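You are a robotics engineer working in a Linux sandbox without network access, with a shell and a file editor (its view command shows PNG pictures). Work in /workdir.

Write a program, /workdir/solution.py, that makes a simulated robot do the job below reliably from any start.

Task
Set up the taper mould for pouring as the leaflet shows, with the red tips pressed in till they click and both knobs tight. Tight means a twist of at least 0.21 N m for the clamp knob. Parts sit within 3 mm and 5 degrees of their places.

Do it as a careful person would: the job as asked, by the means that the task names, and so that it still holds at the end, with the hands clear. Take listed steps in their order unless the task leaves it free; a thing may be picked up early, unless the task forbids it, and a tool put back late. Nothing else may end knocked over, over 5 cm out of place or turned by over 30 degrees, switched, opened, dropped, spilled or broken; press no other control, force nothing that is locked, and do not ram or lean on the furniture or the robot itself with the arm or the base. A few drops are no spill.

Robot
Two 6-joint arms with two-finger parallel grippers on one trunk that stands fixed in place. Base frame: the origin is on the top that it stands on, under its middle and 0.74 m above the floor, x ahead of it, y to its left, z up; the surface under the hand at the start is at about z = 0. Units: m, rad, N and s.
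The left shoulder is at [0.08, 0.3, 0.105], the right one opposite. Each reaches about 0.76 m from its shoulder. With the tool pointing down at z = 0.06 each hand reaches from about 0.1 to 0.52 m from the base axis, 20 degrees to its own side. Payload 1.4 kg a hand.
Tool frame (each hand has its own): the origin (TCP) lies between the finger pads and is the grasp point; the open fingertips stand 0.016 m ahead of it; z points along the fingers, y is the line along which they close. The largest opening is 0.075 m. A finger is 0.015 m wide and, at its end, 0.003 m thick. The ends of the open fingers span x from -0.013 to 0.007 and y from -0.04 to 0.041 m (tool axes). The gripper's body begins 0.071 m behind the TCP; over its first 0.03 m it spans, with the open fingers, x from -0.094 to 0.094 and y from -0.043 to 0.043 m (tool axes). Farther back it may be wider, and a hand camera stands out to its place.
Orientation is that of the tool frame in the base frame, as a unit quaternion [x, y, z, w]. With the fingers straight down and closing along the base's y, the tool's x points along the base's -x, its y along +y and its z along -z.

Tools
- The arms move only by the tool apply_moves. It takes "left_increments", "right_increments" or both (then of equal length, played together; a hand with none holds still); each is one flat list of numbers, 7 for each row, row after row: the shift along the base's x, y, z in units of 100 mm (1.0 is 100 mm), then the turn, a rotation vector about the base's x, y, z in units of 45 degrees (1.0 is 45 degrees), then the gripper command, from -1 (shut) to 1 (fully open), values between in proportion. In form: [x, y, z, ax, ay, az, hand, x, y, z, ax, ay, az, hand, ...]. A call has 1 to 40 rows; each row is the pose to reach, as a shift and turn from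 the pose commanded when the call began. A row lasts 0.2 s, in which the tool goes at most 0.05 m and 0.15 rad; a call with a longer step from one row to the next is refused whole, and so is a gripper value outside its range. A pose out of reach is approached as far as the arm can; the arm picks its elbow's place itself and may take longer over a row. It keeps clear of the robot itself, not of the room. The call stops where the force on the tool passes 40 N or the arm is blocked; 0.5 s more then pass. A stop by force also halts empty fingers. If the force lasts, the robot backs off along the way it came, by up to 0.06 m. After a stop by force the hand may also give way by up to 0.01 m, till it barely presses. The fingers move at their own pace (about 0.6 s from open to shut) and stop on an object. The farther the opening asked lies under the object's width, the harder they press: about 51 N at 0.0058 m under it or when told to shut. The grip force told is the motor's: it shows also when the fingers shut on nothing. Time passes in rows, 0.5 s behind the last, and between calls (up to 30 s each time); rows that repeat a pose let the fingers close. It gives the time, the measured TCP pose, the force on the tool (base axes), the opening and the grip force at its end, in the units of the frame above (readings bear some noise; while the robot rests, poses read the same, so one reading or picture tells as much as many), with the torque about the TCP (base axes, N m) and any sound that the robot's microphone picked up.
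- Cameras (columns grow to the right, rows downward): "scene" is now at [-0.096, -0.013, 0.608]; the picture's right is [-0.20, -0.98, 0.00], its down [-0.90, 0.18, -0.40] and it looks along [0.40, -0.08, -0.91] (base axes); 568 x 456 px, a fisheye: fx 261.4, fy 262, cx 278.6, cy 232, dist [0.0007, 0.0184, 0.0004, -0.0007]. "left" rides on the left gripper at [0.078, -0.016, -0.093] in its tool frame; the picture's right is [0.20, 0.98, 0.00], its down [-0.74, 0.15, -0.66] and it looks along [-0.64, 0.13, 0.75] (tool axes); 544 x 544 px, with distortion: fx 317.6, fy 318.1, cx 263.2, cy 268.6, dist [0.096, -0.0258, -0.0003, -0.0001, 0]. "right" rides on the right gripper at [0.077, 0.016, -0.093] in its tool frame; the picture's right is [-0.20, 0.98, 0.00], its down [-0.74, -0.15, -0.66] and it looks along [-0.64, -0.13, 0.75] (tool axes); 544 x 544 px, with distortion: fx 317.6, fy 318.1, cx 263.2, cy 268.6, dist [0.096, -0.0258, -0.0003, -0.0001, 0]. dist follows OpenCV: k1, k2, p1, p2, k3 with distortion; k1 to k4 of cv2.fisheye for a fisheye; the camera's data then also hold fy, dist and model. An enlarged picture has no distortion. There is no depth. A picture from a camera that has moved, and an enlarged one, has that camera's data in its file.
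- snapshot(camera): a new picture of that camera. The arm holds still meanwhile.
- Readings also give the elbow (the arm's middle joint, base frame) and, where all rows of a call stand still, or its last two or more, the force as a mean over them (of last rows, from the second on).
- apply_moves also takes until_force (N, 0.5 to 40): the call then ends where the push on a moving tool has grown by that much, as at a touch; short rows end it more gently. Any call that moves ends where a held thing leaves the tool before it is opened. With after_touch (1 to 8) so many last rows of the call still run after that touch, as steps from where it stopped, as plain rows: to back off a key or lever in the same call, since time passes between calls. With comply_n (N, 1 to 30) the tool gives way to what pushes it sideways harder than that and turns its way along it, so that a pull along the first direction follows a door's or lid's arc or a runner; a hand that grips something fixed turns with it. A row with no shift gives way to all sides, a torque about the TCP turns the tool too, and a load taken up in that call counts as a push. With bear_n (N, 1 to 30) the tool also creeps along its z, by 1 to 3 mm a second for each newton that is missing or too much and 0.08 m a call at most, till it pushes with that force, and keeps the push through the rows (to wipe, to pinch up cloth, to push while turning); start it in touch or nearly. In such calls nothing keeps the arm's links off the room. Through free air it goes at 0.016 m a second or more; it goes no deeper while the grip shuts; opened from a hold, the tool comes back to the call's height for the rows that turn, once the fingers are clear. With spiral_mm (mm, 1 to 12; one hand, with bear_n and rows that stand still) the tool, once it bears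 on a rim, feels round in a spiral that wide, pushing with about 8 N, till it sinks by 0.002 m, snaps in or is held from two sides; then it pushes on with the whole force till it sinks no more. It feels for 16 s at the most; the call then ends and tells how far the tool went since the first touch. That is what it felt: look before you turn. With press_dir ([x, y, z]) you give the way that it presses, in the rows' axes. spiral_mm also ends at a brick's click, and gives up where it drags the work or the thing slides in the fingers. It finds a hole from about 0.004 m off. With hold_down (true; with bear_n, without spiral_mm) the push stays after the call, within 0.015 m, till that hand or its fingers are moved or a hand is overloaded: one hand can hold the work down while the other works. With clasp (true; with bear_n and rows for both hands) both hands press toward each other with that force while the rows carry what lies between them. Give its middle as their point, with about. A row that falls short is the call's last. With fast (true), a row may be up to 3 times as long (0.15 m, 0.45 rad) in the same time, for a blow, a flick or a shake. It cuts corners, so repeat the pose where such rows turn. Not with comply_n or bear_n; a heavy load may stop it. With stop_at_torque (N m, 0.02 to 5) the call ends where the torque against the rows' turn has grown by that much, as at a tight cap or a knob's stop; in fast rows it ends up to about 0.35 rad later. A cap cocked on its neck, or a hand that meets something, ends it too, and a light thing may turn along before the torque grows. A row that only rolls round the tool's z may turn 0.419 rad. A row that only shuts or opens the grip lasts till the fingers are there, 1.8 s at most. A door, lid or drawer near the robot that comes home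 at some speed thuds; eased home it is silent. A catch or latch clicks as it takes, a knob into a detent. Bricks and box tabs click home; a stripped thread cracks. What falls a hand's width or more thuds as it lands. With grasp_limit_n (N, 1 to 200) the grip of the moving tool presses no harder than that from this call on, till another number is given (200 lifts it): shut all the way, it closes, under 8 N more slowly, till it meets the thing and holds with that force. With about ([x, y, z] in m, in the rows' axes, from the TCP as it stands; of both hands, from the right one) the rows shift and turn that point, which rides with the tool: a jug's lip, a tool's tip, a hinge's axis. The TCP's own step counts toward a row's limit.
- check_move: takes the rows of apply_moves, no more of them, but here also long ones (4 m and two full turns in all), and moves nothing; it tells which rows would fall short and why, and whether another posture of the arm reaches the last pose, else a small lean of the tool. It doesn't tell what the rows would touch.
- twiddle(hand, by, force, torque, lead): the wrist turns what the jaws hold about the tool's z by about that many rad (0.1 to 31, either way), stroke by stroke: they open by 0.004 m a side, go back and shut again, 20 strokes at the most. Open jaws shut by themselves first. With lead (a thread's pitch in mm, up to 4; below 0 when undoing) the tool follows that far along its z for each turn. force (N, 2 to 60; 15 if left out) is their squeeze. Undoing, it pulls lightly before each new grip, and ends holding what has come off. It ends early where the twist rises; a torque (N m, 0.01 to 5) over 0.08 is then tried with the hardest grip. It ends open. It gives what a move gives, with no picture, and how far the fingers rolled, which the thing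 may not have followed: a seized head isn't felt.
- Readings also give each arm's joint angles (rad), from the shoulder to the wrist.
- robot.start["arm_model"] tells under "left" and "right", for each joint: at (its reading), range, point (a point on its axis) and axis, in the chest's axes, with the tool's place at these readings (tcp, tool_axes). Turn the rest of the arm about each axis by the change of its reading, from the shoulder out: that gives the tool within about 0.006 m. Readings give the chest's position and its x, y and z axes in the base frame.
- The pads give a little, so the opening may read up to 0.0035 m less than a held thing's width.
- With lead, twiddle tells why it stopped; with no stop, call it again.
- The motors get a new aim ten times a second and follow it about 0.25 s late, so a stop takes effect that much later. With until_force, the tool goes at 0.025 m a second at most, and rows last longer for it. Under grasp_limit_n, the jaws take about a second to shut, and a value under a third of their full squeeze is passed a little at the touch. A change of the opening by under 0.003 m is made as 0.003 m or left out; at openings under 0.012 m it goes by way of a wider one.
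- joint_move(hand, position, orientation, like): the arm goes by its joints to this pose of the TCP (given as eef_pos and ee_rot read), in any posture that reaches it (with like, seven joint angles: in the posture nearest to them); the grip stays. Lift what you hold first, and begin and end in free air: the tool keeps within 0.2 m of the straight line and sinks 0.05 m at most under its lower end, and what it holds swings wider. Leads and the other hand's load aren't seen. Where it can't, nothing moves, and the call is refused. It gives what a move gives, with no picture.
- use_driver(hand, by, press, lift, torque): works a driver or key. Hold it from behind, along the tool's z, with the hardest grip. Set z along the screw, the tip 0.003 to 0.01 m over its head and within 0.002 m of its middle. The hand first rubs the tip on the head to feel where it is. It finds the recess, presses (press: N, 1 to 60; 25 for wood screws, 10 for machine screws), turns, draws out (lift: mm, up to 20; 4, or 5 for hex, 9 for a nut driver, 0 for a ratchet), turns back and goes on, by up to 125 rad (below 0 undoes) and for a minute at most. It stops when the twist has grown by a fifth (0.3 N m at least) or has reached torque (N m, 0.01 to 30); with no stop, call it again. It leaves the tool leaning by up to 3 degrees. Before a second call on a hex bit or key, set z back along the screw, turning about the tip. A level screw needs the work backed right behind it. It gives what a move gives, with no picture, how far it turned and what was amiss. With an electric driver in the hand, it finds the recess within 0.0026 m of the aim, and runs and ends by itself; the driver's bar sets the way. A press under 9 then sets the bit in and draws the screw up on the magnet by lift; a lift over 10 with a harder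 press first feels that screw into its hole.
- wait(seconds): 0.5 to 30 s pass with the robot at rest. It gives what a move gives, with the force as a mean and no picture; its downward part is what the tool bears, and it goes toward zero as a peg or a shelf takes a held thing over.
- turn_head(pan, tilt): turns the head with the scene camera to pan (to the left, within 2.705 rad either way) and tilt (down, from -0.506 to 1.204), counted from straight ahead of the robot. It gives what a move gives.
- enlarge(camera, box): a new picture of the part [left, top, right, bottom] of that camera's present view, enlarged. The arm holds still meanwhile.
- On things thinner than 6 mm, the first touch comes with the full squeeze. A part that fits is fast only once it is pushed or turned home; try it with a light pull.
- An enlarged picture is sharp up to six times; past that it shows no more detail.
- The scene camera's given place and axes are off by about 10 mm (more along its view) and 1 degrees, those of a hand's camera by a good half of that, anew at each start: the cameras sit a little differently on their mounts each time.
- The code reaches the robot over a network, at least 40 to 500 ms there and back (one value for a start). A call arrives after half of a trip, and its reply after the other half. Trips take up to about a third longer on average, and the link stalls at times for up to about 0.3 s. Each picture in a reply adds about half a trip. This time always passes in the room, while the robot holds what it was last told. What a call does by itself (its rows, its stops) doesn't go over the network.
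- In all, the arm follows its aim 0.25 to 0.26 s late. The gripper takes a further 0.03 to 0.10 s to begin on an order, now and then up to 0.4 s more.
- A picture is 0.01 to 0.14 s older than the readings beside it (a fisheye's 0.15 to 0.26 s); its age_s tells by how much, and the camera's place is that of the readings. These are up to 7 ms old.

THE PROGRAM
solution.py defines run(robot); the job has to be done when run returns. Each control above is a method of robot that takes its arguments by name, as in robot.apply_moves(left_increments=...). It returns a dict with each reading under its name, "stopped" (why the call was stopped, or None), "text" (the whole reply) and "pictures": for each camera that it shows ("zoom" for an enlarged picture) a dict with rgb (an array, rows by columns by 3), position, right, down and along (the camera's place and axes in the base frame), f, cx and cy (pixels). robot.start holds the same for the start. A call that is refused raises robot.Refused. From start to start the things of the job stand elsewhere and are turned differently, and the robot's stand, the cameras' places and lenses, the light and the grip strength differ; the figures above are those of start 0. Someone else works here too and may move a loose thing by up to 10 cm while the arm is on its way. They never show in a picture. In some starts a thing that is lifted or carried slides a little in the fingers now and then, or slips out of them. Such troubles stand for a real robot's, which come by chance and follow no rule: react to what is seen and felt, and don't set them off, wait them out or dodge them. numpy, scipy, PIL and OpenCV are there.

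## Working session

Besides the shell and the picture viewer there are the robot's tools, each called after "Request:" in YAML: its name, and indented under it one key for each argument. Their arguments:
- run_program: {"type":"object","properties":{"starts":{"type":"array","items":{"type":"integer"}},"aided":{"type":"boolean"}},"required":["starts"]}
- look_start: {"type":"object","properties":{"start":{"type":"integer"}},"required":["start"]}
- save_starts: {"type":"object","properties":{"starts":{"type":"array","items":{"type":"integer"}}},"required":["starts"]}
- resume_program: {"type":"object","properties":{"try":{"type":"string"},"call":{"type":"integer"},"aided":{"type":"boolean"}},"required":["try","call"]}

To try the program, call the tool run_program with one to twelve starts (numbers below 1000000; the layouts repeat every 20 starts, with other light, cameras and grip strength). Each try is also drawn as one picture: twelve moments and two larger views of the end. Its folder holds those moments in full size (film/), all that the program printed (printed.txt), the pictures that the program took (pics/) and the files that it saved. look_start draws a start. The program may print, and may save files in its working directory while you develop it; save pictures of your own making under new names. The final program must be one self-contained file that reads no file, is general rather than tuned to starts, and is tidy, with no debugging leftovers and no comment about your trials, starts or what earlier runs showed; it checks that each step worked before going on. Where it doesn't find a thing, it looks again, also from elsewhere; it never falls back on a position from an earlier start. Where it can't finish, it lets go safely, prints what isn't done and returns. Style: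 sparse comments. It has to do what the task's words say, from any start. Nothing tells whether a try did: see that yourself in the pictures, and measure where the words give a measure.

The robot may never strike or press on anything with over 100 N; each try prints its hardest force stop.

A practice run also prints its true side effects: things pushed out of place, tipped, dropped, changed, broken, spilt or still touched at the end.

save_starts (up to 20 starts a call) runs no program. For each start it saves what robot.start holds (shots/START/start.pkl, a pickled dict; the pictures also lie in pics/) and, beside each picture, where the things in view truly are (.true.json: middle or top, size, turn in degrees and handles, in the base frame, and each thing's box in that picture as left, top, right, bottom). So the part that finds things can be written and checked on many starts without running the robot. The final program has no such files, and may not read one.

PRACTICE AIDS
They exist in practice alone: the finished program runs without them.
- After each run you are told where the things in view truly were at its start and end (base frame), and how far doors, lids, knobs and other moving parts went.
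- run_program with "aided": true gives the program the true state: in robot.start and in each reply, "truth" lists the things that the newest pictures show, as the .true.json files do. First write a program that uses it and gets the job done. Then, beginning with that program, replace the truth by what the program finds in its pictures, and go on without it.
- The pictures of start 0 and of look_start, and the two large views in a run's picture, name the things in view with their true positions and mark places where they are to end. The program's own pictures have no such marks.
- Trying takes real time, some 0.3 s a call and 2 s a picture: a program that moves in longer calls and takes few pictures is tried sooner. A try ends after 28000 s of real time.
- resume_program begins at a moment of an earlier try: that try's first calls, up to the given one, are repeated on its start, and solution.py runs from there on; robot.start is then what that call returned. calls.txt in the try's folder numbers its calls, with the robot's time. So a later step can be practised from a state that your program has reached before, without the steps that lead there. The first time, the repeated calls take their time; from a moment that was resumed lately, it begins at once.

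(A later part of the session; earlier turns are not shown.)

```bash
cd /workdir && grep -h "stroke\|tighten" runs/032_start28/notes.txt | cut -c1-200 | head -70; grep -c "stroke" runs/032*/notes.txt; grep -h "tighten" runs/032*/notes.txt | cut -c1-220 | head -40
```

```text
[519 674s] strokes -68.7549354156988 80.21409131831525 90.0
[520 677s] stroke 0 [-0.  -0.   6.3] [0. 0. 0.] F [-1.2, 0.4, 3.6] Mz 0.06 gap 30.8 
[527 689s] stroke 1 [ 0.  -0.   7.2] [-0.   0.   1.1] F [-2.3, -0.4, 0.1] Mz 0.11 gap 31.5 
[532 699s] stroke 2 [ 0.  -0.   6.9] [-0.   0.   1.1] F [-2.8, -0.3, 0.0] Mz 0.08 gap 31.9 
[537 711s] stroke 3 [ 0.  -0.   6.7] [-0.   0.   1.1] F [-1.2, -0.7, -0.3] Mz 0.09 gap 31.5 
[542 720s] stroke 4 [ 0.  -0.   6.4] [-0.   0.   1.1] F [-1.4, -0.7, -0.2] Mz 0.09 gap 31.2 
[548 730s] stroke 5 [ 0. -0.  6.] [-0.  -0.   2.8] F [-1.1, -0.4, -0.1] Mz 0.07 gap 31.5 
[552 739s] stroke 6 [ 0.  -0.   5.8] [-0.  -0.   2.8] F [-1.2, -0.5, 0.2] Mz 0.05 gap 31.5 
[556 748s] stroke 7 [ 0.  -0.   5.5] [-0.  -0.   2.8] F [-2.2, -0.4, 0.8] Mz 0.1 gap 31.5 
[560 758s] stroke 8 [ 0.  -0.   5.3] [-0.  -0.   2.8] F [-3.0, 0.3, 0.1] Mz 0.07 gap 31.5 
[566 766s] stroke 9 [ 0.  -0.1  4.9] [0.  0.  5.1] F [-1.6, 0.5, 0.5] Mz 0.06 gap 31.2 
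[570 775s] stroke 10 [ 0.  -0.1  4.6] [0.  0.  5.1] F [-2.7, -0.5, 0.1] Mz 0.09 gap 31.2 
[574 785s] stroke 11 [ 0.  -0.1  4.4] [0.  0.  5.1] F [-0.5, -0.9, -4.0] Mz 0.07 gap 31.5 
[578 794s] stroke 12 [ 0.  -0.1  4.1] [0.  0.  5.1] F [1.1, -0.9, 0.0] Mz 0.1 gap 31.5 
[584 804s] stroke 13 [-0.  -0.1  3.8] [-0.   0.   8.4] F [-2.3, -0.6, 0.0] Mz 0.05 gap 31.5 
[588 813s] stroke 14 [-0.  -0.1  3.5] [-0.   0.   8.4] F [-0.9, -1.3, -0.9] Mz 0.1 gap 31.2 
[592 822s] stroke 15 [-0.  -0.1  3.3] [-0.   0.   8.4] F [-3.3, -0.6, -0.2] Mz 0.03 gap 31.5 
[596 831s] stroke 16 [-0.  -0.1  3. ] [-0.   0.   8.4] F [-1.5, 0.4, 2.9] Mz 0.06 gap 31.2 
[603 842s] stroke 17 [-0.  -0.1  2.6] [-0.1  0.  10.3] F [-2.8, -0.4, 1.6] Mz 0.07 gap 31.2 
[608 857s] stroke 18 [-0.  -0.1  2.4] [-0.1  0.  10.3] F [-1.7, -0.4, 0.7] Mz 0.08 gap 31.5 
[613 872s] stroke 19 [-0.  -0.1  2.1] [-0.1  0.  10.3] F [-1.8, -1.1, -0.1] Mz 0.08 gap 31.5 
[618 885s] stroke 20 [-0.  -0.1  1.9] [-0.1  0.  10.3] F [0.0, -1.0, -0.7] Mz 0.06 gap 31.5 
[624 899s] stroke 21 [-0.  -0.1  1.5] [-0.1  0.  11.4] F [-2.8, -0.5, -0.2] Mz 0.04 gap 31.5 
[628 912s] stroke 22 [-0.  -0.1  1.3] [-0.1  0.  11.4] F [-0.8, -0.3, -0.6] Mz 0.05 gap 31.2 
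[632 926s] stroke 23 [-0.  -0.1  1. ] [-0.1  0.  11.4] F [-0.9, 0.0, 0.2] Mz -0.03 gap 31.2 
[636 939s] stroke 24 [-0.  -0.1  0.8] [-0.1  0.  11.4] F [-2.2, -0.8, 0.4] Mz 0.01 gap 31.5 
[642 952s] stroke 25 [-0.  -0.1  0.4] [-0.1  0.1 13.4] F [-1.8, 0.0, -2.0] Mz 0.1 gap 31.5 
[646 965s] stroke 26 [-0.  -0.1  0.2] [-0.1  0.1 13.4] F [-2.1, -0.6, 0.3] Mz 0.07 gap 31.5 
[650 978s] stroke 27 [-0.  -0.1 -0.1] [-0.1  0.1 13.4] F [-0.6, -1.5, -1.0] Mz 0.1 gap 31.2 
[654 990s] stroke 28 [-0.  -0.1 -0.1] [-0.1  0.1 13.4] F [-1.0, 0.9, 0.8] Mz 0.1 gap 31.2 
[660 1003s] stroke 29 [-0.  -0.1 -0.2] [-0.1  0.1 17.1] F [-1.6, -0.4, 0.1] Mz 0.1 gap 31.2 
[664 1015s] stroke 30 [-0.  -0.1 -0.2] [-0.1  0.1 17.1] F [-1.4, -0.8, -1.6] Mz 0.05 gap 31.2 
[668 1028s] stroke 31 [-0.  -0.1 -0.2] [-0.1  0.1 17.1] F [-2.2, -1.0, -0.6] Mz 0.09 gap 30.8 
[672 1044s] stroke 32 [-0.  -0.1 -0.2] [-0.1  0.1 17.1] F [-1.7, -0.5, 3.4] Mz 0.09 gap 30.8 
[679 1060s] stroke 33 [-0.  -0.1 -0.7] [-0.1  0.2 21.1] F [-2.3, -0.2, 1.4] Mz 0.11 gap 30.8 
[684 1074s] stroke 34 [-0.  -0.1 -0.7] [-0.1  0.2 21.1] F [-0.9, -0.8, 0.6] Mz 0.05 gap 30.8 
[689 1087s] stroke 35 [-0.  -0.1 -0.7] [-0.1  0.2 21.1] F [0.5, -1.2, 1.2] Mz 0.06 gap 30.4 
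[694 1097s] stroke 36 [-0.  -0.1 -0.7] [-0.1  0.2 21.1] F [-1.9, 0.1, 0.2] Mz 0.02 gap 30.4 ['stopped in row 10 (left hand): the torque grew by the amount asked; the commanded pose is now the measured
[695 1098s]   tighten 14.3 15.1 [-0.  -0.1 -0.7] [-0.1  0.2 21.1] F [-2.5, 0.8, 0.5] Mz 0.04 gap 30.4 
[696 1099s]   tighten 12.3 13.8 [-0.  -0.1 -0.7] [-0.1  0.2 21.1] F [0.7, -1.8, 1.8] Mz 0.29 gap 30.4 
[697 1100s]   tighten 11.3 13.3 [-0.  -0.1 -0.7] [-0.1  0.2 21.1] F [0.8, -2.2, -0.3] Mz 0.36 gap 30.4 
[698 1101s]   tighten 10.5 12.7 [-0.  -0.1 -0.7] [-0.1  0.2 21.1] F [-0.6, -1.4, -3.2] Mz 0.29 gap 30.4 
[699 1102s]   tighten 9.5 11.5 [-0.  -0.1 -0.7] [-0.1  0.2 21.1] F [0.6, -1.1, -2.7] Mz 0.27 gap 30.4 
[700 1103s]   tighten 8.3 10.5 [-0.  -0.1 -0.7] [-0.1  0.2 21.1] F [-0.7, -0.6, -1.8] Mz 0.32 gap 30.4 
[701 1104s]   tighten 7.4 9.7 [-0.  -0.1 -0.7] [-0.1  0.2 21.1] F [1.7, -1.4, 0.1] Mz 0.32 gap 30.0 
[702 1105s]   tighten 6.5 8.8 [-0.  -0.1 -0.7] [-0.1  0.2 21.1] F [1.0, -1.0, -0.9] Mz 0.33 gap 30.0 
[703 1106s]   tighten 5.6 8.2 [-0.  -0.1 -0.7] [-0.1  0.2 21.1] F [-0.2, -2.2, -0.5] Mz 0.35 gap 30.0 
[704 1107s]   tighten 4.8 7.5 [-0.  -0.1 -0.7] [-0.1  0.2 21.1] F [-0.9, -1.5, -1.5] Mz 0.39 gap 30.0 
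[705 1108s]   tighten 4.2 6.6 [-0.  -0.1 -0.7] [-0.1  0.2 21.1] F [0.7, -1.4, -1.0] Mz 0.36 gap 30.0 
[706 1109s]   tighten 3.4 5.8 [-0.  -0.1 -0.7] [-0.1  0.2 21.1] F [-0.5, -1.2, -1.2] Mz 0.36 gap 30.0 
[707 1110s]   tighten 2.7 5.4 [-0.  -0.1 -0.7] [-0.1  0.2 21.1] F [0.6, -1.9, -0.9] Mz 0.32 gap 30.0 
[708 1111s]   tighten 1.7 3.7 [-0.  -0.1 -0.7] [-0.1  0.2 21.1] F [-0.1, -0.4, -1.6] Mz 0.22 gap 30.0 
[709 1112s]   tighten 0.4 2.2 [-0.  -0.1 -0.7] [-0.1  0.2 21.1] F [-1.4, -0.9, -2.1] Mz 0.23 gap 30.0 
[710 1113s]   tighten -0.9 1.5 [-0.  -0.1 -0.7] [-0.1  0.2 21.1] F [-1.3, 0.2, 2.5] Mz 0.29 gap 30.0 
[711 1114s]   tighten -1.9 0.4 [-0.  -0.1 -0.7] [-0.1  0.2 21.1] F [-3.1, 0.0, 1.3] Mz 0.31 gap 30.0 
[712 1114s]   tighten -2.9 -0.4 [-0.  -0.1 -0.7] [-0.1  0.2 21.1] F [-2.9, -0.5, -0.2] Mz 0.41 gap 30.0 
runs/032_start20/notes.txt:0
runs/032_start28/notes.txt:38
runs/032_start30/notes.txt:0
runs/032_start31/notes.txt:0
runs/032_start32/notes.txt:0
runs/032_start34/notes.txt:37
runs/032_start38/notes.txt:0
runs/032_start39/notes.txt:38
[695 1098s]   tighten 14.3 15.1 [-0.  -0.1 -0.7] [-0.1  0.2 21.1] F [-2.5, 0.8, 0.5] Mz 0.04 gap 30.4 
[696 1099s]   tighten 12.3 13.8 [-0.  -0.1 -0.7] [-0.1  0.2 21.1] F [0.7, -1.8, 1.8] Mz 0.29 gap 30.4 
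[697 1100s]   tighten 11.3 13.3 [-0.  -0.1 -0.7] [-0.1  0.2 21.1] F [0.8, -2.2, -0.3] Mz 0.36 gap 30.4 
[698 1101s]   tighten 10.5 12.7 [-0.  -0.1 -0.7] [-0.1  0.2 21.1] F [-0.6, -1.4, -3.2] Mz 0.29 gap 30.4 
[699 1102s]   tighten 9.5 11.5 [-0.  -0.1 -0.7] [-0.1  0.2 21.1] F [0.6, -1.1, -2.7] Mz 0.27 gap 30.4 
[700 1103s]   tighten 8.3 10.5 [-0.  -0.1 -0.7] [-0.1  0.2 21.1] F [-0.7, -0.6, -1.8] Mz 0.32 gap 30.4 
[701 1104s]   tighten 7.4 9.7 [-0.  -0.1 -0.7] [-0.1  0.2 21.1] F [1.7, -1.4, 0.1] Mz 0.32 gap 30.0 
[702 1105s]   tighten 6.5 8.8 [-0.  -0.1 -0.7] [-0.1  0.2 21.1] F [1.0, -1.0, -0.9] Mz 0.33 gap 30.0 
[703 1106s]   tighten 5.6 8.2 [-0.  -0.1 -0.7] [-0.1  0.2 21.1] F [-0.2, -2.2, -0.5] Mz 0.35 gap 30.0 
[704 1107s]   tighten 4.8 7.5 [-0.  -0.1 -0.7] [-0.1  0.2 21.1] F [-0.9, -1.5, -1.5] Mz 0.39 gap 30.0 
[705 1108s]   tighten 4.2 6.6 [-0.  -0.1 -0.7] [-0.1  0.2 21.1] F [0.7, -1.4, -1.0] Mz 0.36 gap 30.0 
[706 1109s]   tighten 3.4 5.8 [-0.  -0.1 -0.7] [-0.1  0.2 21.1] F [-0.5, -1.2, -1.2] Mz 0.36 gap 30.0 
[707 1110s]   tighten 2.7 5.4 [-0.  -0.1 -0.7] [-0.1  0.2 21.1] F [0.6, -1.9, -0.9] Mz 0.32 gap 30.0 
[708 1111s]   tighten 1.7 3.7 [-0.  -0.1 -0.7] [-0.1  0.2 21.1] F [-0.1, -0.4, -1.6] Mz 0.22 gap 30.0 
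[709 1112s]   tighten 0.4 2.2 [-0.  -0.1 -0.7] [-0.1  0.2 21.1] F [-1.4, -0.9, -2.1] Mz 0.23 gap 30.0 
[710 1113s]   tighten -0.9 1.5 [-0.  -0.1 -0.7] [-0.1  0.2 21.1] F [-1.3, 0.2, 2.5] Mz 0.29 gap 30.0 
[711 1114s]   tighten -1.9 0.4 [-0.  -0.1 -0.7] [-0.1  0.2 21.1] F [-3.1, 0.0, 1.3] Mz 0.31 gap 30.0 
[712 1114s]   tighten -2.9 -0.4 [-0.  -0.1 -0.7] [-0.1  0.2 21.1] F [-2.9, -0.5, -0.2] Mz 0.41 gap 30.0 
[649 1351s]   tighten -42.3 -40.5 [ 0.1  0.1 -0.3] [ 0.1  0.1 -8.1] F [1.9, -2.6, -0.3] Mz 0.36 gap 31.4 
[650 1353s]   tighten -43.1 -40.6 [ 0.1  0.1 -0.3] [ 0.1  0.1 -8.1] F [-1.3, -2.0, 0.9] Mz 0.45 gap 31.4 
[811 1273s]   tighten 18.7 19.8 [-0.1  1.2 -0.5] [-0.9  0.4 21.7] F [2.0, -0.2, 0.9] Mz 0.24 gap 31.4 
[812 1274s]   tighten 17.5 19.6 [-0.1  1.2 -0.5] [-0.9  0.4 21.7] F [1.3, 0.2, -0.3] Mz 0.37 gap 31.4 
[813 1275s]   tighten 16.8 19.5 [-0.1  1.2 -0.5] [-0.9  0.4 21.7] F [2.7, -0.9, -0.8] Mz 0.48 gap 31.4 
```

```bash
cd /workdir && cat dev/ed.py dev/build.py; cat dev/m_knob2.py; cat dev/views.py
```

```text
def sub(p,a,b):
    p='/workdir/'+(p if '/' in p else __import__('glob').glob(f'/workdir/src/{p}_*.py')[0][9:])
    t=open(p).read(); assert t.count(a)==1,(p,t.count(a),a); open(p,'w').write(t.replace(a,b))
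def cut(p,a,b,new):
    p='/workdir/'+(p if '/' in p else __import__('glob').glob(f'/workdir/src/{p}_*.py')[0][9:])
    t=open(p).read(); i=t.index(a); j=t.index(b,i) if b else len(t); open(p,'w').write(t[:i]+new+t[j:])
"""build.py [dev]: concatenate src into solution.py; without dev, lines marked '# dev' are dropped"""
import sys,glob
def text(dev):
    t=''.join(open(f).read() for f in sorted(glob.glob('/workdir/src/[0-9]_*.py')))
    if not dev: return ''.join(l for l in t.splitlines(True) if not l.rstrip().endswith('# dev'))
    return t+open('/workdir/dev/hooks.py').read()
if __name__=='__main__':
    dev=len(sys.argv)>1
    t=text(dev)+''.join('\n'+a for a in sys.argv[2:])+('\n' if dev else '')
    compile(t,'solution.py','exec'); open('/workdir/solution.py','w').write(t); print(len(t.splitlines()),'lines')
import _sol as S, views, cv2, numpy as np
from _sol import *
def shape(p):
    s = Shape().drum(0, p['zl'], 24.5, p['rt']-.8).drum(0, 0, p['zl'], p['rb'])
    s.rod(0, p['zl'], 23, p['rr'], DARK, 0.41).rod(0, 0, p['zl'], p['rb'], DARK, 1.01)
    s.ring(0, 25, p['rt'], DARK, 1.02, FAR, p['a']).ring(0, 25, p['rt'], ANY, 0.51, NEAR, p['a'])
    return s.ring(0, p['zl'], p['rl'], DARK, 0.61, NEAR, p['a2']).ring(0, 0, p['rb'], DARK, 0.71, NEAR)
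data=[]
for run in ('032_start28','032_start34','032_start39'):
    for e,v in views.views(run,'knob',S,('left','right')):
        if not e['held'] and e['share']>0.42: data.append([e['M']@step(e['x']),v,np.zeros(7),e['k']])
print(len(data))
p=dict(zl=11.5,rt=14.3,rb=9.6,rr=16.2,a=.85,rl=15.6,a2=.85)
C=np.diag(np.r_[1e-3,1e-3,1e-3,.3*DEG,.3*DEG,4*DEG,1e-4])**2
def edges(sh,M,x):
    eye=at(inv(M@step(x)),np.zeros(3)); e=sh.outline(eye); return e,~sh.hides(e['point'],eye,-.6*MM)
for it in range(7):
    sh=shape(p); keys=list(p); H=np.zeros((len(keys),)*2); g=np.zeros(len(keys)); shares=[]; st={}
    for d in data:
        M,v,x,k=d; e,ok=edges(sh,M,x)
        x,share,A,z=v.track(M,x,C,e[ok],(7,5,3) if it<2 else (3,2,2)); d[2]=x; shares.append(share)
        e,ok=edges(sh,M,x); uv,n,J,sc=v.project(M,x,e[ok]); r,s=v.nearest_edges(uv,n,e[ok]['cue'],8 if it<3 else 5)
        for w_,r_,s_ in zip(e[ok]['weight'],r/sc/MM,s): st.setdefault(round(w_,2),[]).append((r_,s_))
        D=[]
        for key in keys:
            e2,_=edges(shape(dict(p,**{key:p[key]+.01})),M,x)
            D.append(((v.project(M,x,e2[ok])[0]-uv)*n).sum(1)/.01 if len(e2)==len(e) else 0*r)
        D=np.array(D).T; w=np.minimum(s/.2,1)/(1+(r/2.5)**2)
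        JJ=np.c_[J,np.ones(len(J))]; N=np.linalg.inv(JJ.T@(JJ*w[:,None])+linalg.block_diag(np.linalg.inv(C),1)*4); B=D.T@(JJ*w[:,None])
        H+=D.T@(D*w[:,None])-B@N@B.T; g+=D.T@(w*r)-B@N@(JJ.T@(w*r)-4*np.r_[np.linalg.solve(C,x[:7]),0])
    dp=np.linalg.solve(H+np.eye(len(keys)),g); p={k:p[k]+d for k,d in zip(keys,dp)}
    print(it,{k:round(float(v),2) for k,v in p.items()},np.percentile(shares,[0,10,50]))
for k,a in sorted(st.items()):
    a=np.array(a); ok=a[:,1]>.06; print(k,len(a),'found %.2f'%ok.mean(),np.percentile(a[ok,0],[10,25,50,75,90]),'str %.2f'%np.median(a[:,1]))
print(np.array([d[2][:3] for d in data]).mean(0)/MM)
ims=[]
for M,v,x,k in data[::5][:12]:
    e,ok=edges(sh,M,x); c=v.pixel(at(M,np.array([0,0,.014]))); sc=v.f/M[2,3]*0.024
    A=np.array([[1,0,-(c[0]-sc)],[0,1,-(c[1]-sc)]])*180/sc
    im=(255*(np.clip(cv2.warpAffine(v.rgb[...,::-1].astype(np.float32),A,(360,360),flags=cv2.INTER_CUBIC),0,255)/255)**0.6).astype(np.uint8)
    for u in v.project(M,x,e[ok])[0]: cv2.circle(im,tuple(np.rint((A[:,:2]@u+A[:,2])*8).astype(int).tolist()),9,(0,255,0),-1,cv2.LINE_AA,3)
    ims.append(im)
cv2.imwrite('../pics/m.png',np.vstack([np.hstack(ims[i:i+4]) for i in (0,4)]))
import sys,pickle,glob,os,cv2,numpy as np,json
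def stream(p):
    f=open(p,'rb')
    while True:
        try: yield pickle.load(f)
        except EOFError: return
def pictures(run):
    """call number -> (file, meta)"""
    files=sorted(glob.glob(f'/workdir/runs/{run}/pics/*_zoom.png'),key=lambda p:int(os.path.basename(p).split('_')[0]))
    calls=[e for e in stream(f'/workdir/runs/{run}/log.pkl') if e['name']=='enlarge']
    return {e['n']:(p,e['r']['pictures']['zoom']) for e,p in zip(calls,files)}
class Cam:
    def __init__(s,lens): s.lens=lens
def views(run,kind,S,cams=('left','right','scene')):
    pics=pictures(run)
    for e in stream(f'/workdir/runs/{run}/fits.pkl'):
        if e['kind']==kind and e['cam'] in cams and e['n'] in pics:
            p,meta=pics[e['n']]
            v=S.View(dict(meta,rgb=cv2.imread(p)[...,::-1]),Cam(e['lens']))
            yield e,v
```

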